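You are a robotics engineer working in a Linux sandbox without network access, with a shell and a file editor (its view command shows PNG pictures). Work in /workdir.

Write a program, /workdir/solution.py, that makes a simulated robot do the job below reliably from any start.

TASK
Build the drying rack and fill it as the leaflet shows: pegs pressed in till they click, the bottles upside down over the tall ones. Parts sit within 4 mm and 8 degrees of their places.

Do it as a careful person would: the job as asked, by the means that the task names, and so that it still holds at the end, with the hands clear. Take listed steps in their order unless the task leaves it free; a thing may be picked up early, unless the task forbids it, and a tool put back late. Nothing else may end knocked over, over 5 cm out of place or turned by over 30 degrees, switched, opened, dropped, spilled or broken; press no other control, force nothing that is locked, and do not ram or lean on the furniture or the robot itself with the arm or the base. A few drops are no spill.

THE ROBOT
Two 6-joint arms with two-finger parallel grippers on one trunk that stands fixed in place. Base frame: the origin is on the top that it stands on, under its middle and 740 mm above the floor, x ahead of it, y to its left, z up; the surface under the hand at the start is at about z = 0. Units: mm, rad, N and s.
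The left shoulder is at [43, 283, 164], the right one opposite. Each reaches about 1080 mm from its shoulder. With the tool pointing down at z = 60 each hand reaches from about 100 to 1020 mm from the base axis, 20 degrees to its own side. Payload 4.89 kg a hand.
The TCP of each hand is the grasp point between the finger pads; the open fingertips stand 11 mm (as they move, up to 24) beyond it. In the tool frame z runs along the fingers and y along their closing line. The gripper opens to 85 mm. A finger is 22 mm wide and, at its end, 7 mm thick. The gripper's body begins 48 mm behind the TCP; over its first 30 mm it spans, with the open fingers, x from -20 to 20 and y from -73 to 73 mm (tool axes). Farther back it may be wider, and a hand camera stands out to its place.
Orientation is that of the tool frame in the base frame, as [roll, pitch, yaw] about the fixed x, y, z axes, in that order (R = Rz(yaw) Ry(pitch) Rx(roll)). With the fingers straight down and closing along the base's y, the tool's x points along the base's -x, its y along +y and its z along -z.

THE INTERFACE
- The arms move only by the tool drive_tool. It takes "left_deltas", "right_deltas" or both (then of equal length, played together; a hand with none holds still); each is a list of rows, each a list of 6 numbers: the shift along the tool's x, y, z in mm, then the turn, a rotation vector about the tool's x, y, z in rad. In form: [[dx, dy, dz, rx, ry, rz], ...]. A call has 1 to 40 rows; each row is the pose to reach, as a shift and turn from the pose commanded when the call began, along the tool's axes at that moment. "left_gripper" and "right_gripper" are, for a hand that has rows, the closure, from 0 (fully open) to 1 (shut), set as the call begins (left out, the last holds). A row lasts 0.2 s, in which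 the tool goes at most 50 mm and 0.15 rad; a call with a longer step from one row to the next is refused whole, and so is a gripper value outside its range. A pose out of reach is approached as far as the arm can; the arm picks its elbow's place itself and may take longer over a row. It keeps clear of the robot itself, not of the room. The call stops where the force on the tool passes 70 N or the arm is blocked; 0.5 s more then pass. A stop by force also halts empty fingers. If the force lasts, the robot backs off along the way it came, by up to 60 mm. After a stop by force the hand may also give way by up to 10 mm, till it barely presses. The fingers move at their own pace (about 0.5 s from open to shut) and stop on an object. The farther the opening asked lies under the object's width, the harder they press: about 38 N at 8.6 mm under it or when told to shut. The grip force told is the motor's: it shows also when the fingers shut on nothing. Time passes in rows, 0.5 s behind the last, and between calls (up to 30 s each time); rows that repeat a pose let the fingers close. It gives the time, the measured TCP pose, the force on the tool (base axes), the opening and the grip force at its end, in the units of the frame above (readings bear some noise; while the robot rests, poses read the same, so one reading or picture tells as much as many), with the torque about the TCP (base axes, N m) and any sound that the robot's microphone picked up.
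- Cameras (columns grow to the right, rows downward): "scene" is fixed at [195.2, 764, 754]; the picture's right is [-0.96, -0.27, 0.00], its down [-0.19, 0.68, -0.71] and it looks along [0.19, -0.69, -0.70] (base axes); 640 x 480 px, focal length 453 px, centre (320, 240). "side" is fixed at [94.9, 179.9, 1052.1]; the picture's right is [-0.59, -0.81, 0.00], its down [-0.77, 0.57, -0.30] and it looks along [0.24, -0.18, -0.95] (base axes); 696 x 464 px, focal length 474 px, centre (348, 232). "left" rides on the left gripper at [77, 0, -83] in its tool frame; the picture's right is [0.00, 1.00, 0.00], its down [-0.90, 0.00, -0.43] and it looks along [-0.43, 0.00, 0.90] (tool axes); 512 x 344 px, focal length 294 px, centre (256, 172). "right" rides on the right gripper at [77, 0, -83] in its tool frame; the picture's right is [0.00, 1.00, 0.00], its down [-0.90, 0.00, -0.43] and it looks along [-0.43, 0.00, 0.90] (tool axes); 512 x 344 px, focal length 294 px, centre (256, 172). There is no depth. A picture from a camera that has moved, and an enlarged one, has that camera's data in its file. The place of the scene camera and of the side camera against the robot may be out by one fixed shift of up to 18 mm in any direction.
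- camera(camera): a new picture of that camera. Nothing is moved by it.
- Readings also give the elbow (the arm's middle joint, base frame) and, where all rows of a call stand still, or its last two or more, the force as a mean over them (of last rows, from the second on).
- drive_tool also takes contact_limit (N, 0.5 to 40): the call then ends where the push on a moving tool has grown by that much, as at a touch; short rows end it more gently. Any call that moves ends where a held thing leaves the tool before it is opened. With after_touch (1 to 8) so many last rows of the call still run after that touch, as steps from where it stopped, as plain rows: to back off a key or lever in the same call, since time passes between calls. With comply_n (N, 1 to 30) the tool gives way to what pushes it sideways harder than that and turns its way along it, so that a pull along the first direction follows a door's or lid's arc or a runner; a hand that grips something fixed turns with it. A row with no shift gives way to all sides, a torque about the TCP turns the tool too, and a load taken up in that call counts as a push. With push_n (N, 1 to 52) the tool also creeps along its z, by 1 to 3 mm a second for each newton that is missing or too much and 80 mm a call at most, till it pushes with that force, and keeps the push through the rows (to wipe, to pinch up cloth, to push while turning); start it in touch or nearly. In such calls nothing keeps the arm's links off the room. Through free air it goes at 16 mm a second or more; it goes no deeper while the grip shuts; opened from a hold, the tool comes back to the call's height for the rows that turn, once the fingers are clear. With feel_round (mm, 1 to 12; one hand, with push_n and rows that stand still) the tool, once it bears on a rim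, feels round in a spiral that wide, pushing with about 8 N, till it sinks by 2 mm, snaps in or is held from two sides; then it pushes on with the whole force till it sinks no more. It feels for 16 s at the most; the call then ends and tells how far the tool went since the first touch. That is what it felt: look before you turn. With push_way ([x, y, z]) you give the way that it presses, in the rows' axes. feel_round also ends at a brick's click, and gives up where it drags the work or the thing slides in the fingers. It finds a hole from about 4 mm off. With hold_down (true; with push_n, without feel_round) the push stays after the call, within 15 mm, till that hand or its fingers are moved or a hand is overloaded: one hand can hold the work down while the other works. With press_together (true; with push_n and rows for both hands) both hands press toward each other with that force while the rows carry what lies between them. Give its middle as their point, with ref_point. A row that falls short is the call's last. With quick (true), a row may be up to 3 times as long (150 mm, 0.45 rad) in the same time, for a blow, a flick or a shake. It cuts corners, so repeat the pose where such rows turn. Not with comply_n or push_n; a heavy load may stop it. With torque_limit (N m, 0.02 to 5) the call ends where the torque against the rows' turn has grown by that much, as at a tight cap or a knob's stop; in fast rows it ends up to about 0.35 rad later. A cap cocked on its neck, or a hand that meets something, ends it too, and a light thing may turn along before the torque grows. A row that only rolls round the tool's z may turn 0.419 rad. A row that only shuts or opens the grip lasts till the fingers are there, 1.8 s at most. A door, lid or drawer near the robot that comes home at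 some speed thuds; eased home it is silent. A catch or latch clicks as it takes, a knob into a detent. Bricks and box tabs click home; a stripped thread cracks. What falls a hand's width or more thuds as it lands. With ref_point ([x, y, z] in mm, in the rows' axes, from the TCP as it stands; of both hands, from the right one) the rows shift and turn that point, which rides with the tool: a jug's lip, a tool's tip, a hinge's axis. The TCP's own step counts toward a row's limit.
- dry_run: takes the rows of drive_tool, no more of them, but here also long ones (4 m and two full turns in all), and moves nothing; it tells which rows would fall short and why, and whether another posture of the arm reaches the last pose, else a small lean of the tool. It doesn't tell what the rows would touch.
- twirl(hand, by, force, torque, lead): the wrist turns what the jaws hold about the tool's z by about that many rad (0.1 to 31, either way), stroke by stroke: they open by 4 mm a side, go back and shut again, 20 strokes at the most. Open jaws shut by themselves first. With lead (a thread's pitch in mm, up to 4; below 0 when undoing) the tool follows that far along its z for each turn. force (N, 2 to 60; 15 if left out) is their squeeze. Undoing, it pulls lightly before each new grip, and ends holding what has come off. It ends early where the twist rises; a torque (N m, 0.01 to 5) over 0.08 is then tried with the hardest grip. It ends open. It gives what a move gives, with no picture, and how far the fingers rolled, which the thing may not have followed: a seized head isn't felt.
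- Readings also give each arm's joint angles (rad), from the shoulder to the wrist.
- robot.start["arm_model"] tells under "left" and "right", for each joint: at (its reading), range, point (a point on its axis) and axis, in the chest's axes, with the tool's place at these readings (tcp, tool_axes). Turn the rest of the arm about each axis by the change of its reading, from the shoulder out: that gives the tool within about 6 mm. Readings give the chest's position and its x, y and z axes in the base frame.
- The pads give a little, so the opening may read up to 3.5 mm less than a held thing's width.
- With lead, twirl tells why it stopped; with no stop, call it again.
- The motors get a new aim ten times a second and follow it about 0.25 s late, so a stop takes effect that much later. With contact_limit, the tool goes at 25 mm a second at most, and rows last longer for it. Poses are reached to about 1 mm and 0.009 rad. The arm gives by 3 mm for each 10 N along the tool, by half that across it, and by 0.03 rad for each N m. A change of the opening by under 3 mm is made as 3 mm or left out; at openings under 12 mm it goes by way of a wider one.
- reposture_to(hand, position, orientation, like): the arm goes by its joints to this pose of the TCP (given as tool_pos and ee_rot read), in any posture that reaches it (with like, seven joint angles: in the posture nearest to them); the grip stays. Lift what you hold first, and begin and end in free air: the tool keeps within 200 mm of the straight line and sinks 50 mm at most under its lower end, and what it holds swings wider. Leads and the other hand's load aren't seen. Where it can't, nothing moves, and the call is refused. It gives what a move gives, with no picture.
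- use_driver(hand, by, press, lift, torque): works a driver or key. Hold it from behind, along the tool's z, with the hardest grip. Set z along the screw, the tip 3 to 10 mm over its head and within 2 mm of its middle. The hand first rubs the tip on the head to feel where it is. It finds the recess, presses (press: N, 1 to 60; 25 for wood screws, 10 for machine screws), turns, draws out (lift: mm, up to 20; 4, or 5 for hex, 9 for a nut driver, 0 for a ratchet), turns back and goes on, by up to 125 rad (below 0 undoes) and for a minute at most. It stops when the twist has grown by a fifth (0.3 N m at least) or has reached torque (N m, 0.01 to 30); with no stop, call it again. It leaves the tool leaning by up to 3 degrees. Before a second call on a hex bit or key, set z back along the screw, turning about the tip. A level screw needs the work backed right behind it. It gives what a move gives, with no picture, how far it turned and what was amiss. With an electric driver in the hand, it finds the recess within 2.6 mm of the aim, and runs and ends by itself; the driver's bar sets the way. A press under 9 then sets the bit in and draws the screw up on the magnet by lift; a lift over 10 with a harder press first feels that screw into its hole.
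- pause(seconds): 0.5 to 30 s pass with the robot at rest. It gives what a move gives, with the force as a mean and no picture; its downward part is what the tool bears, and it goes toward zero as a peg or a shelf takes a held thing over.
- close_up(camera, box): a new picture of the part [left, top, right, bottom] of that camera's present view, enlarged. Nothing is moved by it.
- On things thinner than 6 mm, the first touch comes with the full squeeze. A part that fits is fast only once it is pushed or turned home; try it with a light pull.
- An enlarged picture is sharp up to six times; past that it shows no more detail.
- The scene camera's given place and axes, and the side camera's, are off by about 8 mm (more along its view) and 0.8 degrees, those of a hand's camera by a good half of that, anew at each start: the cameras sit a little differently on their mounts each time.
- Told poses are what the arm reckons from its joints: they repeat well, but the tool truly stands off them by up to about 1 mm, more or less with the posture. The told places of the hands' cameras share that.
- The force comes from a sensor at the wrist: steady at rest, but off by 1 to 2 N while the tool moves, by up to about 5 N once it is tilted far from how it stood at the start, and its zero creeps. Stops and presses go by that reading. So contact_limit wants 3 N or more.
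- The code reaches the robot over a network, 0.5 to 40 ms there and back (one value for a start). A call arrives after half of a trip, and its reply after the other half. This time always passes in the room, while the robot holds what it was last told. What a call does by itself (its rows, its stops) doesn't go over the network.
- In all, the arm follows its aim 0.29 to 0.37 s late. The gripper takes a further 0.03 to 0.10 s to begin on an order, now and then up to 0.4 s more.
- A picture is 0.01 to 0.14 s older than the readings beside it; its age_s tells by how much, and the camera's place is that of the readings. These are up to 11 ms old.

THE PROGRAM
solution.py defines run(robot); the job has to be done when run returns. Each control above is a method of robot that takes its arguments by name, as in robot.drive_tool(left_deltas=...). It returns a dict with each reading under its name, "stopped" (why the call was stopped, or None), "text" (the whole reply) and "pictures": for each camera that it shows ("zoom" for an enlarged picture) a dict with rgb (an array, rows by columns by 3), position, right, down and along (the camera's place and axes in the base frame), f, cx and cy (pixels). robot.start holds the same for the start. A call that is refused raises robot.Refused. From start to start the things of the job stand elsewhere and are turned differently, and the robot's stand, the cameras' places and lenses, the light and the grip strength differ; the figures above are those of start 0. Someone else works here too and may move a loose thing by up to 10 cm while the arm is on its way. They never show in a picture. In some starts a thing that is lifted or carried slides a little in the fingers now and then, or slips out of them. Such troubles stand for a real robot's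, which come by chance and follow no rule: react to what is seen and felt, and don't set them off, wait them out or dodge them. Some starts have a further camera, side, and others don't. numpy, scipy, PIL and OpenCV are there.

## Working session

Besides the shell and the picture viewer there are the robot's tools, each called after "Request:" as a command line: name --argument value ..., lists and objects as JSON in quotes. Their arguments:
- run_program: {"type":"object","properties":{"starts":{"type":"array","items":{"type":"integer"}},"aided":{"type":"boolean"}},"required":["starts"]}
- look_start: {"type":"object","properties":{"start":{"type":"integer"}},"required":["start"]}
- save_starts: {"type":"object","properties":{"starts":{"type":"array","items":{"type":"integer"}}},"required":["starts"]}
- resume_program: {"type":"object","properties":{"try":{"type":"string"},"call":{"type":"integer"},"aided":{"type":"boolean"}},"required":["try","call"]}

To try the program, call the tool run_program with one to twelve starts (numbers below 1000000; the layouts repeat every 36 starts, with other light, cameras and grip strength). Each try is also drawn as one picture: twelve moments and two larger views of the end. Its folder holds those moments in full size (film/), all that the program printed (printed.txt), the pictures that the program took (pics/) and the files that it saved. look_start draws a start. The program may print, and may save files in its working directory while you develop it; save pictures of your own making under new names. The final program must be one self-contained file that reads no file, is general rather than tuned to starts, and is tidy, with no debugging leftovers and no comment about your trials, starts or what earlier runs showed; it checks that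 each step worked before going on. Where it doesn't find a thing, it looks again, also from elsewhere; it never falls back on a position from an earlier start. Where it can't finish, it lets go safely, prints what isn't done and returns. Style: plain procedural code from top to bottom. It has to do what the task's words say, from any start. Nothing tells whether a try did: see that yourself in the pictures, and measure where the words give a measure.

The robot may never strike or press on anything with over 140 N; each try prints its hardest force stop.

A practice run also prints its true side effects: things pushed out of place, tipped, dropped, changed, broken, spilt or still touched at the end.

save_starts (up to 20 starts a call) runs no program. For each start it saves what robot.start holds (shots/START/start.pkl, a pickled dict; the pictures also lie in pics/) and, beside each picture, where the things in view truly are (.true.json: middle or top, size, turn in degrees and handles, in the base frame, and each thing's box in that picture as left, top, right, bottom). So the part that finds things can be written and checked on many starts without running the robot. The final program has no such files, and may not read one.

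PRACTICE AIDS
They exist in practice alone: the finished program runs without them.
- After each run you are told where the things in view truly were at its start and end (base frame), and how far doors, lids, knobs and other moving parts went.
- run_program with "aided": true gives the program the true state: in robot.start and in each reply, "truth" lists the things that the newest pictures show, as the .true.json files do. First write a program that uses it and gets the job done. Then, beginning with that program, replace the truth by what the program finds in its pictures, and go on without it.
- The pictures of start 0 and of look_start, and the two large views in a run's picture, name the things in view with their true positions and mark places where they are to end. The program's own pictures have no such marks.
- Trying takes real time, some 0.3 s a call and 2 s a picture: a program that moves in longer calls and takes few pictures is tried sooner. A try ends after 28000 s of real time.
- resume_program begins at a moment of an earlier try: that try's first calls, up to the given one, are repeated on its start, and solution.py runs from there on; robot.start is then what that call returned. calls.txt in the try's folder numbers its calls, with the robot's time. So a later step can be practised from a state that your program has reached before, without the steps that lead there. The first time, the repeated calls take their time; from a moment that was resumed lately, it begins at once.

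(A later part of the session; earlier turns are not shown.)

```bash
cd /workdir && cat dev/p3_vision.py dev/p4_finding.py
```

```text
# ---------------------------------------------------------------- pictures

def close_up(hand, corner, size):
    """An enlarged part of a hand camera's picture."""
    area = [float(v) for v in np.r_[corner, np.add(corner, size)]]
    return job["robot"].close_up(camera=hand, box=area)["pictures"]["zoom"]


def make_view(hand, shot, rgb):
    """A picture with its camera, and with the pixels marked that show the robot itself."""
    view = {"hand": hand, "rgb": rgb, "mount": frame(shot["position"], shot["along"], shot["right"]),
            "f": shot["f"], "centre": np.array([shot["cx"], shot["cy"]]) - 0.5, "maps": {},
            "smooth": cv2.GaussianBlur(rgb.astype(np.float32), (0, 0), 0.8)}
    eye, shapes = camera(view)[:3, 3], []
    for arm in HANDS:
        middles, radii, limb, limbs = arm_balls(arm, posture(arm), gap(arm))
        base = np.linspace(*limbs[0, 0], 5)
        for middle, radius in zip(np.r_[middles[0, limb < 9], base], np.r_[radii[limb < 9], [LIMB_RADII[0] + 12] * 5]):
            distance = np.linalg.norm(middle - eye)
            if distance > radius + 6:
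                spread = (radius + 1) / np.sqrt(distance ** 2 - (radius + 1) ** 2)
                shapes.append(apply(frame(eye, middle - eye), (distance - radius) * (spread * ROUND + Z)))
        shapes += [corners(box(tool(arm), np.add(spans, (-1.2, 1.2)))) for spans in finger_boxes(gap(arm))]
    view["depth"] = paint(view, shapes + [corners(solid) for solid in MAST[:2]])
    view["robot"] = view["depth"] > 0
    return view


def wide_view(hand):
    """All that a hand camera sees, at twice its resolution."""
    half = PICTURE / 2
    tiles = [[close_up(hand, half * (column, row), half) for column in (0, 1)] for row in (0, 1)]
    return make_view(hand, tiles[0][0], np.vstack([np.hstack([tile["rgb"] for tile in row]) for row in tiles]))


def near_view(hand, points, border=12.0):
    """A close picture of the place of some points."""
    lens = {"hand": hand, "mount": tool(hand) @ CAMERA, "f": job["focal"][hand], "centre": PICTURE / 2}
    pixels, scale = project(lens, points)
    low = np.clip(pixels.min(0) - border / scale.min(), 0, PICTURE)
    high = np.clip(pixels.max(0) + border / scale.min(), 0, PICTURE)
    size = PICTURE * np.clip(((high - low) / PICTURE).max(), 0.25, 1)
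    shot = close_up(hand, np.clip((low + high - size) / 2, 0, PICTURE - size), size)
    return make_view(hand, shot, shot["rgb"])


def camera(view):
    return view["mount"] @ job["correction"][view["hand"]]


def project(view, points):
    """Where points appear in a view, and how many mm a pixel spans there."""
    local = apply(np.linalg.inv(camera(view)), points)
    scale = np.maximum(local[..., 2], 3.0) / view["f"]
    return view["centre"] + local[..., :2] / scale[..., None], scale


def on_level(view, pixels, height):
    """The points at this height that appear at these pixels."""
    pose = camera(view)
    rays = ((np.asarray(pixels) - view["centre"]) / view["f"]) @ pose[:3, :2].T + pose[:3, 2]
    return pose[:3, 3] + rays * (height - pose[2, 3]) / np.minimum(rays[..., 2:], -0.02)


def corners(solid):
    """Points round a solid."""
    outer = np.r_[ROUND - Z, ROUND + Z] if solid[15] else np.array(list(itertools.product((-1, 1), repeat=3)))
    return solid[:3] + (outer * solid[12:15]) @ solid[3:12].reshape(3, 3)


def paint(view, shapes):
    """For each pixel, how far ahead the nearest of some convex shapes begins that covers it; 0 where none does."""
    depth, inward = np.zeros(view["rgb"].shape[:2], np.uint16), np.linalg.inv(camera(view))
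    for local in sorted((apply(inward, points) for points in shapes), key=lambda local: -local[:, 2].min()):
        if unit(local.mean(0))[2] > 0.1:
            pixels = np.clip(view["centre"] + view["f"] * local[:, :2] / np.maximum(local[:, 2:], 1), -2e4, 2e4)
            cv2.fillConvexPoly(depth, cv2.convexHull(np.int32(pixels * 8)), max(local[:, 2].min(), 1), cv2.LINE_8, 3)
    return depth


def sample(image, pixels):
    pixels = np.float32(pixels)
    return cv2.remap(image, pixels[..., 0], pixels[..., 1], cv2.INTER_LINEAR, borderMode=cv2.BORDER_REPLICATE)


def colour_map(view, colour):
    """From 0 to 1, how surely each pixel has a colour."""
    if colour not in view["maps"]:
        red, green, blue = cv2.split(view["smooth"] * np.float32(job["balance"][view["hand"]]))
        total = red + green + blue + 12
        levels = red[::4, ::4]
        light = red / (np.median(levels[levels >= 0.4 * np.percentile(levels, 85)]) + 0.1)
        redness, yellowness = (red - green) / total, (red + green - 2 * blue) / total
        bounds = [a * redness + b * yellowness + c * light + d for a, b, c, d in COLOURS[colour]]
        doubtful = 0.5 * colour_map(view, "shaded blue") if colour == "blue" else 0
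        view["maps"][colour] = np.clip(np.min(bounds, 0) + 0.5, doubtful, 1)
    return view["maps"][colour]


# ---------------------------------------------------------------- outlines

def round_outline(outline, eye, spacing):
    """Points on the visible outline of a turned part, and the outward normals of its surface there."""
    profile = np.array(outline, float)
    bore = profile[:, 1].min() if np.array_equal(profile[0], profile[-1]) else 0.0
    outer = profile[:2] if bore else profile
    if not bore:
        profile = np.r_[[(profile[0, 0], 0)], profile, [(profile[-1, 0], 0)]]
    slopes = np.diff(profile, axis=0)
    normals = unit(slopes[:, ::-1] * (-1, 1))
    away, bearing = np.hypot(*eye[:2]), np.arctan2(eye[1], eye[0])
    found = []
    for i, (start, slope, normal) in enumerate(zip(profile, slopes, normals)):
        level = normal @ start - normal[0] * eye[2]
        if abs(level) < abs(normal[1]) * away and start[1] > bore:
            count = int(np.linalg.norm(slope) / spacing)
            for place in start + slope * ((np.arange(count) + 0.5) / max(count, 1))[:, None]:
                found += [np.r_[place, normal, side * np.arccos(level / normal[1] / away)] for side in (1, -1)]
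        if start[1] > 0 and slopes[i - 1, 1] * slope[0] > slopes[i - 1, 0] * slope[1]:
            turns = np.linspace(-np.pi, np.pi, int(2 * np.pi * start[1] / spacing) + 6, endpoint=False)
            sight = np.column_stack([np.full(len(turns), eye[2]), away * np.cos(turns)]) - start
            before, after = sight @ normals[i - 1], sight @ normal
            mixed = np.abs(after)[:, None] * normals[i - 1] + np.abs(before)[:, None] * normal
            found += [np.r_[start, unit(m), t] for m, t in zip(mixed[before * after < 0], turns[before * after < 0])]
    height, radius, up, out, around = np.array(found).reshape(-1, 5).T
    outward = np.column_stack([np.cos(around + bearing), np.sin(around + bearing), 0 * around])
    points, normals = outward * radius[:, None] + np.outer(height, Z), outward * out[:, None] + np.outer(up, Z)
    reach = np.linspace(-1, 1, 61)[:, None] * np.hypot(outer[-1, 0], 2 * outer[:, 1].max())
    rays = (points + 0.6 * normals)[:, None] + reach * unit(eye - points)[:, None]
    across = np.hypot(rays[..., 0], rays[..., 1])
    clear = ~((across >= bore) & (across < np.interp(rays[..., 2], *outer.T, left=0, right=0))).any(1)
    return points[clear], normals[clear]


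def flat_outline(half, low, high, eye, spacing):
    """Points on the outline of a flat block, short of its corners, and the outward normals there."""
    points, normals = [], []
    for (across, along), side in itertools.product(((0, 1), (1, 0)), (1, -1)):
        outward, lengthwise = side * np.eye(3)[across], np.eye(3)[along]
        middle = outward * half[across] + Z * (low if eye @ outward > half[across] else high)
        normal = unit(np.cross(lengthwise, eye - middle))
        for place in np.arange(12 - half[along], half[along] - 12, spacing):
            points.append(middle + place * lengthwise)
            normals.append(normal * np.sign(normal @ outward))
    return np.array(points), np.array(normals)


def outlines(thing, eye):
    """The outlines of a thing as seen from a point of its own frame: points, normals and colour of each."""
    kind = thing["kind"]
    if kind in BLOCKS:
        found = [flat_outline(*BLOCKS[kind], eye, 6.0) + (COLOUR[kind],)]
        for colour, sockets in (("yellow", YELLOW_SOCKETS), ("green", GREEN_SOCKETS)) if kind == "deck" else ():
            for place in np.column_stack([sockets, np.zeros(len(sockets))]):
                points, normals = round_outline(SOCKET, eye - place, 2.5)
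                found.append((points + place, normals, colour))
        return found
    foot = Z * LENGTH[kind] / 2
    points, normals = round_outline(OUTLINES[kind], eye + foot, 1.2 + LENGTH[kind] / 60)
    plain = points[:, 2] < (BRISTLES if kind == "brush" else np.inf)
    found = [(points[plain] - foot, normals[plain], COLOUR[kind]), (points[~plain] - foot, normals[~plain], None)]
    for end, radius in MOUTHS.get(kind, ()):
        if eye[2] * end > LENGTH[kind] / 2 + 0.4 * np.hypot(*eye[:2]):
            ring = np.r_[ROUND, apply(turn(np.pi / 24 * Z), ROUND)] if kind in RINGS else ROUND
            points = radius * ring + end * foot
            normals = unit(np.cross(np.cross(Z, ring), eye - points))
            found.append((points, -normals * np.sign((normals * ring).sum(1))[:, None], None))
    return found


def find_edges(thing, view, solids, reach):
    """Look across the outlines of a thing for edges, up to reach mm to either side.

    Gives the outline points that are in sight, their normals, how far outside of each the edge lies, how clear
    the edge is, and how well the colours fit on its two sides; and the share of the points that is in sight.
    """
    pose, eye = thing["pose"], camera(view)[:3, 3]
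    parts = outlines(thing, apply(np.linalg.inv(pose), [eye])[0])
    points = apply(pose, np.concatenate([part[0] for part in parts]))
    normals = np.concatenate([part[1] for part in parts]) @ pose[:3, :3].T
    pixels, scale = project(view, points)
    seen = ((pixels > 4) & (pixels < np.array(view["rgb"].shape[1::-1]) - 5)).all(1)
    cover = view["depth"][tuple(np.int32(pixels[seen]).T[::-1])]
    seen[seen] = (cover == 0) | (cover > scale[seen] * view["f"])
    if seen.any():
        rays = points[seen, None] + unit(eye - points[seen])[:, None] * np.geomspace(2, 170, 36)[:, None]
        seen[seen] = distances(rays, solids).min(1) > -1.0
    if seen.sum() < 6:
        return np.zeros((0, 3)), np.zeros((0, 3)), np.zeros(0), np.zeros(0), np.zeros(0), 0.0
    across = project(view, points + normals)[0] - pixels
    step = np.maximum(reach / 8, 0.6 * scale)
    offsets = np.arange(-12, 13)
    lines = pixels[:, None] + (step[:, None] * offsets)[..., None] * across[:, None]
    rgb = sample(view["smooth"], lines)
    change = np.linalg.norm(rgb[:, 2:] - rgb[:, :-2], axis=-1) / (rgb[:, 1:-1].mean(-1) + 25)
    inside, contrast, core = np.full((len(points), 19), 0.6), np.ones((len(points), 19)), np.zeros(len(points))
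    ends = np.cumsum([len(part[0]) for part in parts])
    for (part, _, colour), end in zip(parts, ends):
        if colour and len(part):
            some = slice(end - len(part), end)
            member = sample(colour_map(view, colour), lines[some])
            inside[some] = np.maximum(member[:, :-6], member[:, 1:-5])
            contrast[some] = 1 - 0.8 * np.minimum(member[:, 6:], member[:, 5:-1])
            core[some] = sample(colour_map(view, colour), (pixels - 2.2 * across)[None, some])[0]
    peak = (change[:, 2:-2] >= change[:, 1:-3]) & (change[:, 2:-2] >= change[:, 3:-1])
    clear = change[:, 2:-2] / (change[:, 2:-2] + 0.12) * peak
    near = np.exp(-0.5 * (step[:, None] * offsets[3:-3] / np.maximum(reach, 2 * scale)[:, None]) ** 2)
    best, rows = np.argmax(clear * (inside * contrast + 0.2) * near, 1), np.arange(len(points))
    before, top, after = [change[rows, best + k] for k in (1, 2, 3)]
    outside = (best - 9 + np.clip((after - before) / (4 * top - 2 * before - 2 * after + 1e-6), -0.5, 0.5)) * step
    fits = np.maximum(inside[rows, best], 0.6 * core) * contrast[rows, best]
    return points[seen], normals[seen], outside[seen], clear[rows, best][seen], fits[seen], seen.mean()


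def fit(thing, views, reaches=(5, 3, 2, 1.2, 1.2), doubt=(30, 30, 4, 0.15), calibrating=False):
    """A copy of the thing, moved till its outlines lie on the edges in the views, with marks for that match.

    doubt tells how far it may be from its given pose: along x, y and z, and in tilt. When calibrating, the
    camera of the views is corrected along with it. The marks are "match" and "in sight", from 0 to 1.
    """
    start, thing, hand = thing["pose"], dict(thing), views[0]["hand"]
    others = [other for other in job["things"]
              if other["kind"] != thing["kind"] or np.linalg.norm(place_of(other) - start[:3, 3]) > 9]
    others += [held(arm) for arm, load in job["load"].items() if load and load["kind"] != thing["kind"]]
    solids = job["fixtures"] + [solid for other in others for solid in part_solids(other)]
    solids = [solid for solid in solids if solid[2] + solid[14] > 12 and thing["kind"] != "leaflet"]
    mounting = np.array([8, 8, 8, 0.03, 0.03, 0.03]) * (calibrating or 1e-6)
    trust = 1 / np.r_[doubt[:3], doubt[3], doubt[3], 1.0, mounting]
    for reach in reaches:
        pose = thing["pose"]
        moved = np.r_[pose[:3, 3] - start[:3, 3], Rotation.from_matrix(pose[:3, :3] @ start[:3, :3].T).as_rotvec(),
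                      np.hstack(steps(np.eye(4), job["correction"][hand])) * calibrating]
        rows, gaps, marks = [np.diag(trust)], [-trust * moved], []
        for view in views:
            points, normals, outside, clear, fits, share = find_edges(thing, view, solids, reach)
            lens, blur = camera(view), 0.45 + 0.5 * project(view, pose[None, :3, 3])[1][0]
            weight = clear * (fits + 0.2) / (1 + (outside / (0.3 * reach + 0.5 * blur)) ** 2)
            weight = np.sqrt(weight / (len(points) + 30)) * 5 / blur
            slopes = [normals, np.cross(points - pose[:3, 3], normals),
                      -normals @ lens[:3, :3], -np.cross(points - lens[:3, 3], normals) @ lens[:3, :3]]
            rows.append(np.hstack(slopes) * weight[:, None])
            gaps.append(outside * weight)
            hits = np.minimum(clear / 0.4, 1) * (0.3 + 0.7 * np.minimum(fits / 0.6, 1))
            marks.append((hits @ np.exp(-0.5 * (outside / blur) ** 2) / (len(points) + 2), share))
        change = np.linalg.lstsq(np.vstack(rows), np.hstack(gaps), rcond=None)[0]
        thing["pose"] = turn(change[3:6], pose[:3, 3] + change[:3]) @ shifted(pose, -pose[:3, 3])
        if calibrating:
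            job["correction"][hand] = job["correction"][hand] @ turn(change[9:], change[6:9])
    matches, shares = np.array(marks).T
    thing["match"], thing["in sight"] = matches @ shares / (shares.sum() + 1e-6), shares.max()
    return thing


# ---------------------------------------------------------------- finding things

def known(kind):
    return [thing for thing in job["things"] if thing["kind"] == kind]


def loose(kind=None):
    """The parts that are not yet in their places."""
    return [thing for thing in job["things"] if "views" in thing and kind in (None, thing["kind"])]


def place_of(thing):
    return thing["pose"][:3, 3]


def held(hand):
    load = job["load"][hand]
    return {"kind": load["kind"], "pose": tool(hand) @ load["grip"]}


def forget(thing):
    job["things"] = [other for other in job["things"] if other is not thing]


def is_clear(thing):
    return thing["match"] > 0.5 and thing["in sight"] > 0.45


def upended(thing):
    return dict(thing, pose=thing["pose"] @ turn(np.pi * X))


def blobs(mask, least):
    """The pixels of each patch of a mask that is not too small, the largest first."""
    _, labels, stats, _ = cv2.connectedComponentsWithStats(np.uint8(mask))
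    found = []
    for label in np.argsort(-stats[1:, 4])[:(stats[1:, 4] > least).sum()] + 1:
        left, top, width, height = stats[label, :4]
        found.append(np.argwhere(labels[top:top + height, left:left + width] == label)[:, ::-1] + (left, top))
    return found


def find_tray(view):
    """The tray, if all of it shows; or None."""
    for pixels in blobs((colour_map(view, "teal") > 0.5) & ~view["robot"], 3000)[:1]:
        middle, size, degrees = cv2.minAreaRect(np.float32(on_level(view, pixels, TRAY_RIM)[:, :2]))
        short = turn(np.radians(degrees + 90 * (size[0] > size[1])) * Z)[:3, 0]
        tray = {"kind": "tray", "pose": frame(np.r_[middle, 0], Z, short * np.sign(short[0]))}
        tray = fit(tray, [view], (8, 5, 3, 2), (30, 30, 4, 0.001))
        return tray if is_clear(tray) and np.allclose(sorted(size), np.multiply(TRAY_HALF, 2), atol=25) else None
    return None


def find_deck(view):
    """The deck, by the pattern of its sockets; or None."""
    sockets = np.column_stack([YELLOW_SOCKETS + GREEN_SOCKETS, np.full(7, SOCKET_HEIGHT)])
    level = BOARD[2][1] + DECK_THICKNESS
    spots = [[on_level(view, pixels.mean(0), level + SOCKET_HEIGHT) for pixels in
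              blobs((colour_map(view, colour) > 0.5) & ~view["robot"], 40)[:20]] for colour in ("yellow", "green")]
    poses = []
    for yellow, green, a, b in itertools.product(*spots, sockets[:4], sockets[4:]):
        if abs(np.linalg.norm(green - yellow) - np.linalg.norm(b - a)) < 7:
            poses.append(frame((green + yellow) / 2, Z, green - yellow) @ np.linalg.inv(frame((a + b) / 2, Z, b - a)))
    if not poses:
        return None
    pixels = project(view, apply(np.array(poses), (sockets[:, None] + 5.5 * ROUND[::3]).reshape(-1, 3)))[0]
    votes = (sample(colour_map(view, "yellow"), pixels[:, :32]).sum(1)
             + sample(colour_map(view, "green"), pixels[:, 32:]).sum(1))
    deck = fit({"kind": "deck", "pose": poses[np.argmax(votes)]}, [view], (8, 6, 4, 3, 2), (30, 30, 15, 0.15))
    return deck if is_clear(deck) and votes.max() > 22 else None


def find_leaflet(views, tray):
    """The leaflet, which leans somewhere behind the tray; or None."""
    tries = [{"kind": "leaflet", "pose": tray["pose"] @ frame(LEAFLET_MIDDLE + y * Y, LEAFLET_FACING)}
             for y in range(-90, 91, 30)]
    best = max((fit(leaflet, views, (25, 15, 8, 4, 2), (20, 40, 2, 0.01)) for leaflet in tries), key=lambda t: t["match"])
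    return best if best["match"] > 0.3 else None


def silhouette(view, thing, only_coloured=False):
    """A mask of the pixels that a part covers."""
    kind = thing["kind"]
    rims = [apply(thing["pose"], radius * ROUND + (height - LENGTH[kind] / 2) * Z) for height, radius in OUTLINES[kind]]
    if kind in RINGS:
        hole = np.logical_and(paint(view, [rims[2]]), paint(view, [rims[3]]))
        return np.uint8((paint(view, [np.r_[rims[0], rims[1]]]) > 0) & ~hole)
    parts = [np.r_[a, b] for a, b in zip(rims, rims[1:])]
    if only_coloured and kind == "brush":
        return np.uint8((paint(view, parts[:1]) > 0) & (paint(view, parts[2:]) == 0))
    return np.uint8(paint(view, parts) > 0)


def ground(point):
    """The height of the deck, a rail, the board or the table under a point."""
    floors = [(deck, [(-h, h) for h in DECK_HALF], place_of(deck)[2]) for deck in known("deck")]
    floors += [(tray, spans[:2], spans[2][1]) for tray in known("tray") for spans in RAILS + [BOARD]]
    for thing, spans, height in floors:
        local = apply(np.linalg.inv(thing["pose"]), [point])[0]
        if all(low < value < high for value, (low, high) in zip(local, spans)):
            return height
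    return 0.0


def settle(thing):
    """Take the noise out of the pose of a lying peg or a flat ring, where the views allow that it rests level."""
    kind, axis = thing["kind"], thing["pose"][:3, 2]
    if thing["views"] and (abs(axis[2]) > 0.98 if kind in RINGS else "peg" in kind and abs(axis[2]) < 0.2):
        height, axis = (LENGTH[kind] / 2, Z) if kind in RINGS else (RADIUS[kind], axis * (1, 1, 0))
        pose = frame(np.r_[place_of(thing)[:2], ground(place_of(thing)) + height], axis)
        resting = fit(dict(thing, pose=pose), thing["views"], (3, 2, 1.2), (5, 5, 0.05, 0.001))
        ends = apply(resting["pose"], np.outer((-0.4, 0.4), LENGTH[kind] * Z))
        if (agrees(thing, resting, 5, 12) and resting["match"] > thing["match"] - 0.08
                and (kind in RINGS or distances(ends, job["fixtures"]).min() > 3)):
            thing.update(resting)


def slide_onto(view, thing, evidence, pixels):
    """Slide a part over the table till its shape best covers a patch of its colour; gives a score and the part."""
    shape = silhouette(view, thing, only_coloured=True)
    left, top, width, tall = cv2.boundingRect(shape)
    (middle,), (scale,) = project(view, [place_of(thing)])
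    shrink = min(1.0, scale / (1.0 if thing["kind"] in RINGS else RADIUS[thing["kind"]] / 5))
    if min(width, tall) * shrink < 4:
        return 0.0, thing
    low, high = np.maximum(pixels.min(0) - (width, tall), 0), pixels.max(0) + (width, tall)
    patch, shape = [cv2.resize(np.float32(image), None, None, shrink, shrink, cv2.INTER_AREA) for image in
                    (evidence[low[1]:high[1], low[0]:high[0]], shape[top:top + tall, left:left + width])]
    shape = np.pad(shape, 4)
    whole = cv2.fillConvexPoly(shape.copy(), cv2.convexHull(cv2.findNonZero(shape)), 1)
    band = cv2.dilate(whole, np.ones((5, 5))) - whole
    response = cv2.filter2D(patch, -1, shape / shape.sum() - 0.6 * band / band.sum(), anchor=(4, 4),
                            borderType=cv2.BORDER_CONSTANT)
    _, score, _, corner = cv2.minMaxLoc(response)
    place = on_level(view, middle + np.divide(corner, shrink) + low - (left, top), place_of(thing)[2])
    covered = min(shape.sum() / shrink ** 2 / len(pixels), 1)
    return score + 0.1 * covered, dict(thing, pose=shifted(thing["pose"], place - place_of(thing)))


def guesses(view, kind, evidence, pixels):
    """Ways for a part to stand or lie that would explain a patch of its colour."""
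    def guess(axis, middle):
        height = LENGTH[kind] / 2 if axis[2] else RADIUS[kind]
        floor = ground(on_level(view, middle, DECK_LEVEL / 2 + height))
        place = on_level(view, middle, floor + height)
        return slide_onto(view, {"kind": kind, "pose": frame(place, axis)}, evidence, pixels)

    lying = sorted((guess(axis, pixels.mean(0)) for axis in ROUND[:12] if kind != "seal"), key=lambda entry: -entry[0])
    found = [guess(thing["pose"][:3, 2], project(view, [place_of(thing)])[0][0])
             for _, thing in [guess(Z, pixels.mean(0))] + lying[:2]]
    return [thing for score, thing in found if score > max(0.33, max(entry[0] for entry in found) - 0.2)]


def best_fit(candidates, views):
    """The best of some poses of a part, each tried both ways round. A poor fit is tried again from nearby."""
    def best_of(things):
        things = things + [upended(thing) for thing in things if thing["kind"] not in RINGS + ("deck",)]
        return max((fit(thing, views) for thing in things), key=lambda thing: thing["match"] + 0.2 * thing["in sight"])

    best = best_of(candidates)
    if best["kind"] == "collar" and best["match"] < 0.85:
        return best_of([best] + [dict(thing, pose=shifted(thing["pose"], 3.5 * way))
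                                 for thing in candidates for way in ROUND[::4]])
    if best["kind"] == "brush" or abs(best["pose"][2, 2]) < 0.5 and 0.4 < best["match"] < 0.75:
        return best_of([dict(best, pose=best["pose"] @ turn(0 * Z, by * Z)) for by in (0, -8, 8, -16, 16)])
    return best


def right_way_round(thing, views):
    """A part, or the same upended if the views show it so. The holder is told by its mouth alone."""
    if thing["kind"] != "holder":
        return best_fit([thing], views)
    for view in views[::-1]:
        eye = apply(np.linalg.inv(thing["pose"]), [camera(view)[:3, 3]])[0]
        if abs(eye[2]) > LENGTH["holder"] / 2 + 0.45 * np.hypot(*eye[:2]):
            end = np.sign(eye[2]) * LENGTH["holder"] / 2 * Z
            pixels = project(view, apply(thing["pose"], end + np.multiply.outer((10, 15), ROUND)))[0]
            inside, rim = sample(view["smooth"], pixels).sum(-1) + 10
            is_open = np.median(np.abs(np.log(inside / rim))) > 0.15
            return thing if is_open == (eye[2] > 0) else upended(thing)
    return thing


def is_on_table(point):
    x, y, _ = apply(np.linalg.inv(known("tray")[0]["pose"]), [point])[0]
    return -370 < x < 400 and abs(y) < 590 and np.hypot(*point[:2]) > 80


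def detect(view, kind, explained):
    """Add the parts of a kind that show in a view outside the explained pixels, and mark their pixels too."""
    member = colour_map(view, COLOUR[kind])
    for pixels in blobs((member > 0.5) | view["robot"], 25) if COLOUR[kind] == "black" else ():
        explained[tuple(pixels.T[::-1])] |= view["robot"][tuple(pixels.T[::-1])].any()
    for _ in range(2):
        count = len(job["things"])
        for pixels in blobs((member > 0.5) & ~explained, 25)[:25]:
            place = on_level(view, pixels.mean(0), 20)
            area = (~explained[tuple(pixels.T[::-1])]).sum() * project(view, [place])[1][0] ** 2
            if not (0.4 * RADIUS[kind] ** 2 + 70 < area < 60000 and is_on_table(place)):
                continue
            candidates = guesses(view, kind, np.where(explained, 0, member - 0.5), pixels)
            thing = best_fit(candidates, [view]) if candidates else None
            if thing is None or not is_clear(thing) or not is_on_table(place_of(thing)):
                continue
            taken = [solid for other in known(kind) for solid in part_solids(other)] if kind in RINGS else room_solids()
            if distances(thing["pose"][None, :3, 3], taken)[0] > -2:
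                job["things"].append(dict(thing, views=[view]))
                explained |= cv2.dilate(silhouette(view, thing), np.ones((5, 5))) > 0
        if len(job["things"]) == count:
            break


def scan(view):
    """Bring what is known of the loose parts up to date with a view. Till a camera is calibrated, it only
    serves to find the deck."""
    for thing in loose() if view["hand"] in job["calibrated"] else ():
        again = fit(thing, [view], (4, 2, 1.5), (4, 4, 3, 0.1))
        if is_clear(again):
            thing["views"] = thing["views"][-1:] + [view]
            thing.update(fit(thing, thing["views"], (3, 2, 1.2)))
        elif again["in sight"] > 0.7 and again["match"] < 0.35:
            forget(thing)
    deck = None if known("deck") else find_deck(view)
    if deck is not None:
        job["things"].append(dict(deck, views=[]))
    if view["hand"] not in job["calibrated"] or not known("deck"):
        return
    explained = view["robot"].copy()
    for thing in job["things"]:
        if thing["kind"] in OUTLINES:
            mask = silhouette(view, thing)
        else:
            coloured = {"deck": slice(2, None), "tray": slice(5 if loose("deck") else 4)}.get(thing["kind"], slice(1))
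            mask = paint(view, [corners(solid) for solid in part_solids(thing)[coloured]])
        explained |= cv2.dilate(mask, np.ones((5, 5))) > 0
    for kind in ("bottle", "brush", "green peg", "holder", "yellow peg", "seal", "collar"):
        detect(view, kind, explained)


def balance_colours(view, tray):
    """Take the colour cast of a camera from the bare board beside the tray."""
    spots = [(x, y, BOARD[2][1]) for x in np.r_[-118:-85:8, 90:180:8] for y in range(-120, 121, 8)]
    pixels = np.int32(project(view, apply(tray["pose"], spots))[0])
    pixels = pixels[((pixels >= 0) & (pixels < view["rgb"].shape[1::-1])).all(1)]
    wood = np.median(view["rgb"][tuple(pixels.T[::-1])][~view["robot"][tuple(pixels.T[::-1])]], 0)
    job["balance"][view["hand"]] = WOOD * wood[1] / wood
    view["maps"].clear()


def set_fixtures(tray):
    """The table, the furniture and all that is fixed on the board, from the place of the tray."""
    pose = shifted(tray["pose"], -place_of(tray)[2] * Z)
    job["fixtures"] = [box(np.eye(4), ((-900, 900), (-2000, 2000), (-100, 0)))]
    job["fixtures"] += [box(pose, spans) for spans in [BOARD] + RAILS + CHOCKS + FURNITURE]
    job["fixtures"] += [cylinder(*apply(pose, [(x, y, 0), (x, y, top)]), radius) for x, y, radius, top in STANDS]
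```

Request:
run_program --starts '[12,9,0,19,4,33,7,2]' --aided true

```text
start 12: the program ran to its end; ended at 1453 s after 950 calls; force stops 0; side effects: none; picture: runs/029_start12/film.png
truly, at the start (base frame, mm): white peg deck middle [410.0, 350.0, 24.0], turned -90.0 degrees; small blue bottle middle [470.0, 101.0, 62.0], turned 175.0 degrees; small blue bottle middle [437.0, -174.0, 62.0], turned -135.0 degrees; small blue bottle middle [468.0, -301.0, 62.0], turned 173.0 degrees; black collar middle [298.0, 346.0, 15.0], turned -96.0 degrees; orange seal middle [315.0, -100.0, 17.0], turned -90.0 degrees; black collar middle [275.0, 276.0, 15.0], turned 100.0 degrees; orange seal middle [315.0, -175.0, 17.0], turned -90.0 degrees; teal brush holder middle [255.0, -275.0, 37.0], turned -104.0 degrees; pink neck brush middle [382.0, -255.0, 70.0], turned -90.0 degrees; tall green peg middle [230.0, -90.0, 51.0], turned -90.0 degrees; tall green peg middle [230.0, -145.0, 51.0], turned -90.0 degrees; tall green peg middle [230.0, -200.0, 51.0], turned -90.0 degrees; short yellow peg middle [163.0, 388.0, 6.0], turned -3.0 degrees; short yellow peg middle [263.0, 464.0, 12.0], turned -51.0 degrees; short yellow peg middle [195.0, 353.0, 12.0], turned 130.0 degrees
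truly, at the end (base frame, mm): white peg deck middle [319.0, 74.0, 36.0], turned -88.0 degrees; small blue bottle middle [358.0, 160.0, 79.0], turned -55.0 degrees; small blue bottle middle [359.0, 101.0, 79.0], turned -179.0 degrees; small blue bottle middle [361.0, 43.0, 79.0], turned -21.0 degrees; black collar middle [278.0, 100.0, 32.0], turned -109.0 degrees; orange seal middle [277.0, 46.0, 26.0], turned -71.0 degrees; black collar middle [275.0, 154.0, 32.0], turned 100.0 degrees; orange seal middle [279.0, -7.0, 26.0], turned -79.0 degrees; teal brush holder middle [362.0, -11.0, 54.0], turned -87.0 degrees; pink neck brush middle [361.0, -10.0, 91.0], turned -52.0 degrees; tall green peg middle [357.0, 159.0, 67.0], turned -73.0 degrees; tall green peg middle [359.0, 102.0, 67.0], turned -73.0 degrees; tall green peg middle [360.0, 44.0, 67.0], turned -73.0 degrees; short yellow peg middle [278.0, -7.0, 49.0], turned 90.0 degrees; short yellow peg middle [278.0, 47.0, 48.0], turned 75.0 degrees; short yellow peg middle [277.0, 100.0, 48.0], turned -134.0 degrees
Trouble: the seal has slipped out of the right hand.
Trouble: the seal has slipped out of the right hand.
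The rack is built and filled.

start 9: the program did not end by itself; ended at 174 s after 197 calls; force stops 0; side effects: none; picture: runs/029_start9/film.png
truly, at the start (base frame, mm): white peg deck middle [410.0, 350.0, 24.0], turned -90.0 degrees; small blue bottle middle [472.0, 2.0, 62.0], turned -102.0 degrees; small blue bottle middle [438.0, -299.0, 62.0], turned 101.0 degrees; small blue bottle middle [249.0, -395.0, 21.0], turned -4.0 degrees; black collar middle [257.0, 375.0, 15.0], turned 86.0 degrees; orange seal middle [315.0, -100.0, 17.0], turned -90.0 degrees; black collar middle [201.0, 175.0, 15.0], turned 4.0 degrees; orange seal middle [315.0, -175.0, 17.0], turned -90.0 degrees; teal brush holder middle [146.0, -271.0, 16.0], turned -97.0 degrees; pink neck brush middle [382.0, -255.0, 70.0], turned -90.0 degrees; tall green peg middle [230.0, -90.0, 51.0], turned -90.0 degrees; tall green peg middle [230.0, -145.0, 51.0], turned -90.0 degrees; tall green peg middle [230.0, -200.0, 51.0], turned -90.0 degrees; short yellow peg middle [167.0, 382.0, 6.0], turned -102.0 degrees; short yellow peg middle [203.0, 361.0, 12.0], turned -62.0 degrees; short yellow peg middle [278.0, 452.0, 12.0], turned -63.0 degrees
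truly, at the end (base frame, mm): white peg deck middle [320.0, 80.0, 36.0], turned -90.0 degrees; small blue bottle middle [472.0, 2.0, 62.0], turned -102.0 degrees; small blue bottle middle [438.0, -299.0, 62.0], turned 101.0 degrees; small blue bottle middle [249.0, -395.0, 21.0], turned -4.0 degrees; black collar middle [257.0, 375.0, 15.0], turned 86.0 degrees; orange seal middle [315.0, -100.0, 17.0], turned -90.0 degrees; black collar middle [201.0, 175.0, 15.0], turned 4.0 degrees; orange seal middle [315.0, -175.0, 17.0], turned -90.0 degrees; teal brush holder middle [146.0, -271.0, 16.0], turned -97.0 degrees; pink neck brush middle [382.0, -255.0, 70.0], turned -90.0 degrees; tall green peg middle [230.0, -90.0, 51.0], turned -90.0 degrees; tall green peg middle [230.0, -145.0, 51.0], turned -90.0 degrees; tall green peg middle [230.0, -200.0, 51.0], turned -90.0 degrees; short yellow peg middle [167.0, 382.0, 6.0], turned -102.0 degrees; short yellow peg middle [203.0, 361.0, 12.0], turned -62.0 degrees; short yellow peg middle [278.0, 452.0, 12.0], turned -63.0 degrees
Trouble: the green peg lies otherwise than it seemed.

start 0: the program ran to its end; ended at 1565 s after 1043 calls; force stops 0; side effects: none; picture: runs/029_start0/film.png
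truly, at the start (base frame, mm): white peg deck middle [419.0, 346.0, 24.0], turned -104.0 degrees; small blue bottle middle [408.0, -98.0, 62.0], turned 25.0 degrees; small blue bottle middle [431.0, -179.0, 62.0], turned -141.0 degrees; small blue bottle middle [485.0, -287.0, 62.0], turned -132.0 degrees; black collar middle [267.0, 405.0, 15.0], turned 81.0 degrees; orange seal middle [315.0, -100.0, 17.0], turned -90.0 degrees; black collar middle [187.0, 74.0, 13.0], turned 50.0 degrees; orange seal middle [315.0, -175.0, 17.0], turned -90.0 degrees; teal brush holder middle [138.0, -273.0, 31.0], turned 107.0 degrees; pink neck brush middle [382.0, -255.0, 70.0], turned -90.0 degrees; tall green peg middle [230.0, -90.0, 51.0], turned -90.0 degrees; tall green peg middle [230.0, -145.0, 51.0], turned -90.0 degrees; tall green peg middle [230.0, -200.0, 51.0], turned -90.0 degrees; short yellow peg middle [140.0, 319.0, 6.0], turned -157.0 degrees; short yellow peg middle [232.0, 458.0, 12.0], turned 54.0 degrees; short yellow peg middle [177.0, 404.0, 6.0], turned 82.0 degrees
truly, at the end (base frame, mm): white peg deck middle [319.0, 77.0, 36.0], turned -90.0 degrees; small blue bottle middle [358.0, 160.0, 79.0], turned 136.0 degrees; small blue bottle middle [359.0, 103.0, 79.0], turned -39.0 degrees; small blue bottle middle [360.0, 45.0, 79.0], turned -63.0 degrees; black collar middle [277.0, 103.0, 32.0], turned 23.0 degrees; orange seal middle [277.0, 50.0, 26.0], turned -67.0 degrees; black collar middle [275.0, 158.0, 32.0], turned 80.0 degrees; orange seal middle [277.0, -5.0, 26.0], turned -54.0 degrees; teal brush holder middle [359.0, -8.0, 54.0], turned 137.0 degrees; pink neck brush middle [359.0, -8.0, 91.0], turned -44.0 degrees; tall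 green peg middle [358.0, 161.0, 67.0], turned -73.0 degrees; tall green peg middle [359.0, 103.0, 67.0], turned -75.0 degrees; tall green peg middle [359.0, 45.0, 67.0], turned -75.0 degrees; short yellow peg middle [276.0, 158.0, 48.0], turned 112.0 degrees; short yellow peg middle [277.0, 50.0, 48.0], turned 108.0 degrees; short yellow peg middle [277.0, -4.0, 48.0], turned 19.0 degrees
Trouble: the yellow peg was missed by the fingers.
Trouble: the yellow peg has slid in the right hand.
Trouble: the yellow peg does not sit as it should.
Trouble: the left arm was stopped: stopped in row 19 (left hand): the held thing left the tool; the commanded pose is now the measured one.
Trouble: the yellow peg has slipped out of the left hand.
Trouble: the holder is no longer where it was.
Trouble: the seal has slipped out of the right hand.
Trouble: the seal has slipped out of the right hand.
The rack is built and filled.

start 19: the program ran to its end; ended at 1301 s after 928 calls; force stops 0; side effects: none; picture: runs/029_start19/film.png
truly, at the start (base frame, mm): white peg deck middle [410.0, 250.0, 24.0], turned -90.0 degrees; small blue bottle middle [472.0, -117.0, 62.0], turned -20.0 degrees; small blue bottle middle [323.0, -332.0, 62.0], turned -179.0 degrees; small blue bottle middle [389.0, -302.0, 62.0], turned -171.0 degrees; black collar middle [163.0, 272.0, 9.0], turned 92.0 degrees; orange seal middle [315.0, -200.0, 17.0], turned -90.0 degrees; black collar middle [186.0, 386.0, 12.0], turned -84.0 degrees; orange seal middle [315.0, -275.0, 17.0], turned -90.0 degrees; teal brush holder middle [73.0, -306.0, 31.0], turned -134.0 degrees; pink neck brush middle [382.0, -355.0, 70.0], turned -90.0 degrees; tall green peg middle [230.0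, -190.0, 51.0], turned -90.0 degrees; tall green peg middle [230.0, -245.0, 51.0], turned -90.0 degrees; tall green peg middle [230.0, -300.0, 51.0], turned -90.0 degrees; short yellow peg middle [254.0, 371.0, 12.0], turned -82.0 degrees; short yellow peg middle [296.0, 327.0, 12.0], turned 46.0 degrees; short yellow peg middle [291.0, 372.0, 12.0], turned 4.0 degrees
truly, at the end (base frame, mm): white peg deck middle [319.0, -22.0, 36.0], turned -90.0 degrees; small blue bottle middle [473.0, -118.0, 62.0], turned -20.0 degrees; small blue bottle middle [324.0, -333.0, 62.0], turned -179.0 degrees; small blue bottle middle [390.0, -303.0, 62.0], turned -171.0 degrees; black collar middle [277.0, 59.0, 32.0], turned 92.0 degrees; orange seal middle [277.0, -50.0, 26.0], turned -63.0 degrees; black collar middle [277.0, 6.0, 32.0], turned 53.0 degrees; orange seal middle [316.0, -276.0, 17.0], turned -90.0 degrees; teal brush holder middle [360.0, -107.0, 54.0], turned -52.0 degrees; pink neck brush middle [383.0, -356.0, 70.0], turned -90.0 degrees; tall green peg middle [359.0, 63.0, 67.0], turned -76.0 degrees; tall green peg middle [359.0, 4.0, 67.0], turned -60.0 degrees; tall green peg middle [360.0, -54.0, 67.0], turned -74.0 degrees; short yellow peg middle [278.0, -49.0, 48.0], turned 65.0 degrees; short yellow peg middle [277.0, 59.0, 48.0], turned 47.0 degrees; short yellow peg middle [278.0, -103.0, 48.0], turned -137.0 degrees
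Trouble: the green peg lies otherwise than it seemed.
Trouble: the green peg is no longer where it was.
Trouble: the yellow peg lies otherwise than it seemed.
Trouble: something is in the way to the yellow peg.
Trouble: the collar is no longer where it was.
Trouble: the seal has slipped out of the right hand.
Stopping: no seal was found that can be taken.
Not in place: seal, bottle, bottle, bottle, brush.

start 4: the program ran to its end; ended at 2048 s after 1712 calls; force stops 0; side effects: none; picture: runs/029_start4/film.png
truly, at the start (base frame, mm): white peg deck middle [428.0, 426.0, 24.0], turned 90.0 degrees; small blue bottle middle [467.0, 61.0, 62.0], turned -142.0 degrees; small blue bottle middle [377.0, -267.0, 62.0], turned -175.0 degrees; small blue bottle middle [455.0, -175.0, 62.0], turned 57.0 degrees; black collar middle [182.0, 451.0, 13.0], turned -102.0 degrees; orange seal middle [315.0, -50.0, 17.0], turned -90.0 degrees; black collar middle [299.0, 365.0, 15.0], turned -100.0 degrees; orange seal middle [315.0, -125.0, 17.0], turned -90.0 degrees; teal brush holder middle [214.0, -237.0, 37.0], turned 89.0 degrees; pink neck brush middle [382.0, -205.0, 70.0], turned -90.0 degrees; tall green peg middle [230.0, -40.0, 51.0], turned -90.0 degrees; tall green peg middle [230.0, -95.0, 51.0], turned -90.0 degrees; tall green peg middle [230.0, -150.0, 51.0], turned -90.0 degrees; short yellow peg middle [304.0, 507.0, 12.0], turned -9.0 degrees; short yellow peg middle [212.0, 398.0, 12.0], turned -72.0 degrees; short yellow peg middle [272.0, 428.0, 12.0], turned 71.0 degrees
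truly, at the end (base frame, mm): white peg deck middle [321.0, 125.0, 36.0], turned -90.0 degrees; small blue bottle middle [466.0, 59.0, 62.0], turned -142.0 degrees; small blue bottle middle [377.0, -270.0, 62.0], turned -175.0 degrees; small blue bottle middle [455.0, -177.0, 62.0], turned 58.0 degrees; black collar middle [279.0, 153.0, 32.0], turned -3.0 degrees; orange seal middle [274.0, 99.0, 26.0], turned -85.0 degrees; black collar middle [278.0, 206.0, 32.0], turned -106.0 degrees; orange seal middle [275.0, 100.0, 32.0], turned -54.0 degrees; teal brush holder middle [362.0, 40.0, 54.0], turned 120.0 degrees; pink neck brush middle [382.0, -208.0, 70.0], turned -90.0 degrees; tall green peg middle [361.0, 209.0, 67.0], turned -90.0 degrees; tall green peg middle [361.0, 151.0, 67.0], turned -75.0 degrees; tall green peg middle [361.0, 93.0, 67.0], turned -74.0 degrees; short yellow peg middle [279.0, 151.0, 48.0], turned -74.0 degrees; short yellow peg middle [280.0, 43.0, 48.0], turned 8.0 degrees; short yellow peg middle [279.0, 205.0, 48.0], turned 28.0 degrees
Trouble: the yellow peg was missed by the fingers.
Trouble: the collar is no longer where it was.
Trouble: there is no free way for the right arm.
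Trouble: there is no free way for the right arm.
Trouble: there is no free way for the right arm.
Trouble: there is no free way for the right arm.
Trouble: the seal has slipped out of the right hand.
Trouble: the seal was missed by the fingers.
Trouble: the seal has slipped out of the right hand.
Trouble: the seal was missed by the fingers.
Trouble: the seal was missed by the fingers.
Trouble: the seal was missed by the fingers.
Trouble: the seal was missed by the fingers.
Trouble: the seal was missed by the fingers.
Trouble: the seal lies otherwise than it seemed.
aborted too many troubles

start 33: the program did not end by itself; ended at 357 s after 319 calls; force stops 0; side effects: dr short3 is still touched; picture: runs/029_start33/film.png
truly, at the start (base frame, mm): white peg deck middle [410.0, 350.0, 24.0], turned -90.0 degrees; small blue bottle middle [450.0, 31.0, 62.0], turned -178.0 degrees; small blue bottle middle [448.0, -156.0, 62.0], turned -29.0 degrees; small blue bottle middle [351.0, -390.0, 21.0], turned -10.0 degrees; black collar middle [285.0, 449.0, 15.0], turned 87.0 degrees; orange seal middle [315.0, -100.0, 17.0], turned -90.0 degrees; black collar middle [190.0, 207.0, 14.0], turned 144.0 degrees; orange seal middle [315.0, -175.0, 17.0], turned -90.0 degrees; teal brush holder middle [309.0, -300.0, 37.0], turned 141.0 degrees; pink neck brush middle [382.0, -255.0, 70.0], turned -90.0 degrees; tall green peg middle [230.0, -90.0, 51.0], turned -90.0 degrees; tall green peg middle [230.0, -145.0, 51.0], turned -90.0 degrees; tall green peg middle [230.0, -200.0, 51.0], turned -90.0 degrees; short yellow peg middle [169.0, 463.0, 6.0], turned 135.0 degrees; short yellow peg middle [186.0, 346.0, 6.0], turned -92.0 degrees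; short yellow peg middle [183.0, 384.0, 10.0], turned 138.0 degrees
truly, at the end (base frame, mm): white peg deck middle [319.0, 80.0, 36.0], turned -90.0 degrees; small blue bottle middle [450.0, 31.0, 62.0], turned -178.0 degrees; small blue bottle middle [448.0, -156.0, 62.0], turned -29.0 degrees; small blue bottle middle [351.0, -390.0, 21.0], turned -10.0 degrees; black collar middle [285.0, 449.0, 15.0], turned 87.0 degrees; orange seal middle [315.0, -100.0, 17.0], turned -90.0 degrees; black collar middle [190.0, 207.0, 14.0], turned 144.0 degrees; orange seal middle [315.0, -175.0, 17.0], turned -90.0 degrees; teal brush holder middle [309.0, -300.0, 37.0], turned 141.0 degrees; pink neck brush middle [382.0, -255.0, 70.0], turned -90.0 degrees; tall green peg middle [359.0, 164.0, 67.0], turned -75.0 degrees; tall green peg middle [359.0, 106.0, 67.0], turned -75.0 degrees; tall green peg middle [359.0, 48.0, 67.0], turned -75.0 degrees; short yellow peg middle [169.0, 463.0, 6.0], turned 135.0 degrees; short yellow peg middle [186.0, 346.0, 6.0], turned -92.0 degrees; short yellow peg middle [183.0, 384.0, 10.0], turned 138.0 degrees
Trouble: the yellow peg lies otherwise than it seemed.

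start 7: the program ran to its end; ended at 1275 s after 913 calls; force stops 0; side effects: dr deck is still touched; picture: runs/029_start7/film.png
truly, at the start (base frame, mm): white peg deck middle [360.0, 250.0, 24.0], turned -90.0 degrees; small blue bottle middle [434.0, -126.0, 62.0], turned 50.0 degrees; small blue bottle middle [388.0, -272.0, 62.0], turned 125.0 degrees; small blue bottle middle [392.0, -377.0, 62.0], turned 77.0 degrees; black collar middle [247.0, 243.0, 15.0], turned -80.0 degrees; orange seal middle [265.0, -200.0, 17.0], turned -90.0 degrees; black collar middle [180.0, 177.0, 15.0], turned 2.0 degrees; orange seal middle [265.0, -275.0, 17.0], turned -90.0 degrees; teal brush holder middle [250.0, -396.0, 37.0], turned 151.0 degrees; pink neck brush middle [332.0, -355.0, 70.0], turned -90.0 degrees; tall green peg middle [180.0, -190.0, 51.0], turned -90.0 degrees; tall green peg middle [180.0, -245.0, 51.0], turned -90.0 degrees; tall green peg middle [180.0, -300.0, 51.0], turned -90.0 degrees; short yellow peg middle [116.0, 321.0, 6.0], turned -21.0 degrees; short yellow peg middle [129.0, 240.0, 6.0], turned -145.0 degrees; short yellow peg middle [203.0, 233.0, 12.0], turned 50.0 degrees
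truly, at the end (base frame, mm): white peg deck middle [272.0, -17.0, 155.0], turned -90.0 degrees; small blue bottle middle [439.0, -124.0, 62.0], turned 50.0 degrees; small blue bottle middle [393.0, -270.0, 62.0], turned 125.0 degrees; small blue bottle middle [397.0, -375.0, 62.0], turned 77.0 degrees; black collar middle [253.0, 245.0, 15.0], turned -80.0 degrees; orange seal middle [270.0, -198.0, 17.0], turned -90.0 degrees; black collar middle [186.0, 179.0, 15.0], turned 2.0 degrees; orange seal middle [270.0, -273.0, 17.0], turned -90.0 degrees; teal brush holder middle [255.0, -394.0, 37.0], turned 151.0 degrees; pink neck brush middle [337.0, -353.0, 70.0], turned -90.0 degrees; tall green peg middle [313.0, 67.0, 186.0], turned -78.0 degrees; tall green peg middle [313.0, 9.0, 186.0], turned -60.0 degrees; tall green peg middle [313.0, -49.0, 186.0], turned -79.0 degrees; short yellow peg middle [395.0, 188.0, 13.0], turned -65.0 degrees; short yellow peg middle [129.0, 240.0, 7.0], turned -145.0 degrees; short yellow peg middle [231.0, 11.0, 167.0], turned 117.0 degrees
Trouble: the green peg is no longer where it was.
Trouble: the yellow peg is no longer where it was.
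Trouble: the yellow peg does not sit as it should.
Trouble: the yellow peg is no longer where it was.
Trouble: the yellow peg lies otherwise than it seemed.
Trouble: the yellow peg lies otherwise than it seemed.
Trouble: the yellow peg has slid in the left hand.
Trouble: the deck has come out of the tray.
Trouble: the deck does not sit as it should.
Trouble: the deck does not sit as it should.
Trouble: the deck does not sit as it should.
Trouble: the deck does not go into its place.
Trouble: the deck does not sit as it should.
Trouble: the deck does not go into its place.
Trouble: the deck does not go into its place.
aborted too many troubles

start 2: the program ran to its end; ended at 1436 s after 962 calls; force stops 0; side effects: none; picture: runs/029_start2/film.png
truly, at the start (base frame, mm): white peg deck middle [427.0, 279.0, 24.0], turned 90.0 degrees; small blue bottle middle [436.0, 60.0, 62.0], turned -95.0 degrees; small blue bottle middle [581.0, -252.0, 21.0], turned -102.0 degrees; small blue bottle middle [467.0, -363.0, 62.0], turned -172.0 degrees; black collar middle [287.0, 337.0, 15.0], turned 28.0 degrees; orange seal middle [315.0, -150.0, 17.0], turned -90.0 degrees; black collar middle [285.0, 180.0, 15.0], turned -92.0 degrees; orange seal middle [315.0, -225.0, 17.0], turned -90.0 degrees; teal brush holder middle [273.0, -353.0, 37.0], turned -172.0 degrees; pink neck brush middle [382.0, -305.0, 70.0], turned -90.0 degrees; tall green peg middle [230.0, -140.0, 51.0], turned -90.0 degrees; tall green peg middle [230.0, -195.0, 51.0], turned -90.0 degrees; tall green peg middle [230.0, -250.0, 51.0], turned -90.0 degrees; short yellow peg middle [177.0, 388.0, 8.0], turned 111.0 degrees; short yellow peg middle [223.0, 363.0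, 12.0], turned 40.0 degrees; short yellow peg middle [225.0, 419.0, 12.0], turned -75.0 degrees
truly, at the end (base frame, mm): white peg deck middle [323.0, 28.0, 36.0], turned -90.0 degrees; small blue bottle middle [437.0, 56.0, 62.0], turned -95.0 degrees; small blue bottle middle [581.0, -252.0, 21.0], turned -102.0 degrees; small blue bottle middle [468.0, -367.0, 62.0], turned -172.0 degrees; black collar middle [280.0, 56.0, 32.0], turned -12.0 degrees; orange seal middle [282.0, -2.0, 26.0], turned -73.0 degrees; black collar middle [281.0, 110.0, 32.0], turned -46.0 degrees; orange seal middle [316.0, -229.0, 17.0], turned -90.0 degrees; teal brush holder middle [363.0, -58.0, 54.0], turned -170.0 degrees; pink neck brush middle [383.0, -309.0, 70.0], turned -90.0 degrees; tall green peg middle [364.0, 112.0, 68.0], turned -76.0 degrees; tall green peg middle [363.0, 53.0, 67.0], turned -78.0 degrees; tall green peg middle [363.0, -5.0, 68.0], turned -61.0 degrees; short yellow peg middle [281.0, 1.0, 48.0], turned -149.0 degrees; short yellow peg middle [281.0, 55.0, 48.0], turned 88.0 degrees; short yellow peg middle [281.0, -53.0, 48.0], turned 12.0 degrees
Trouble: the yellow peg was missed by the fingers.
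Trouble: the yellow peg was missed by the fingers.
Trouble: the yellow peg was missed by the fingers.
Trouble: the yellow peg was missed by the fingers.
Trouble: the yellow peg was missed by the fingers.
Trouble: the collar is no longer where it was.
Trouble: the collar is no longer where it was.
Trouble: the collar is no longer where it was.
Trouble: the collar is no longer where it was.
Trouble: the right arm was stopped: stopped in row 9 (right hand): the held thing left the tool; the commanded pose is now the measured one.
Trouble: the seal has slipped out of the right hand.
Trouble: the seal was missed by the fingers.
Trouble: the seal was missed by the fingers.
Trouble: the seal was missed by the fingers.
Trouble: the seal was missed by the fingers.
aborted too many troubles
```

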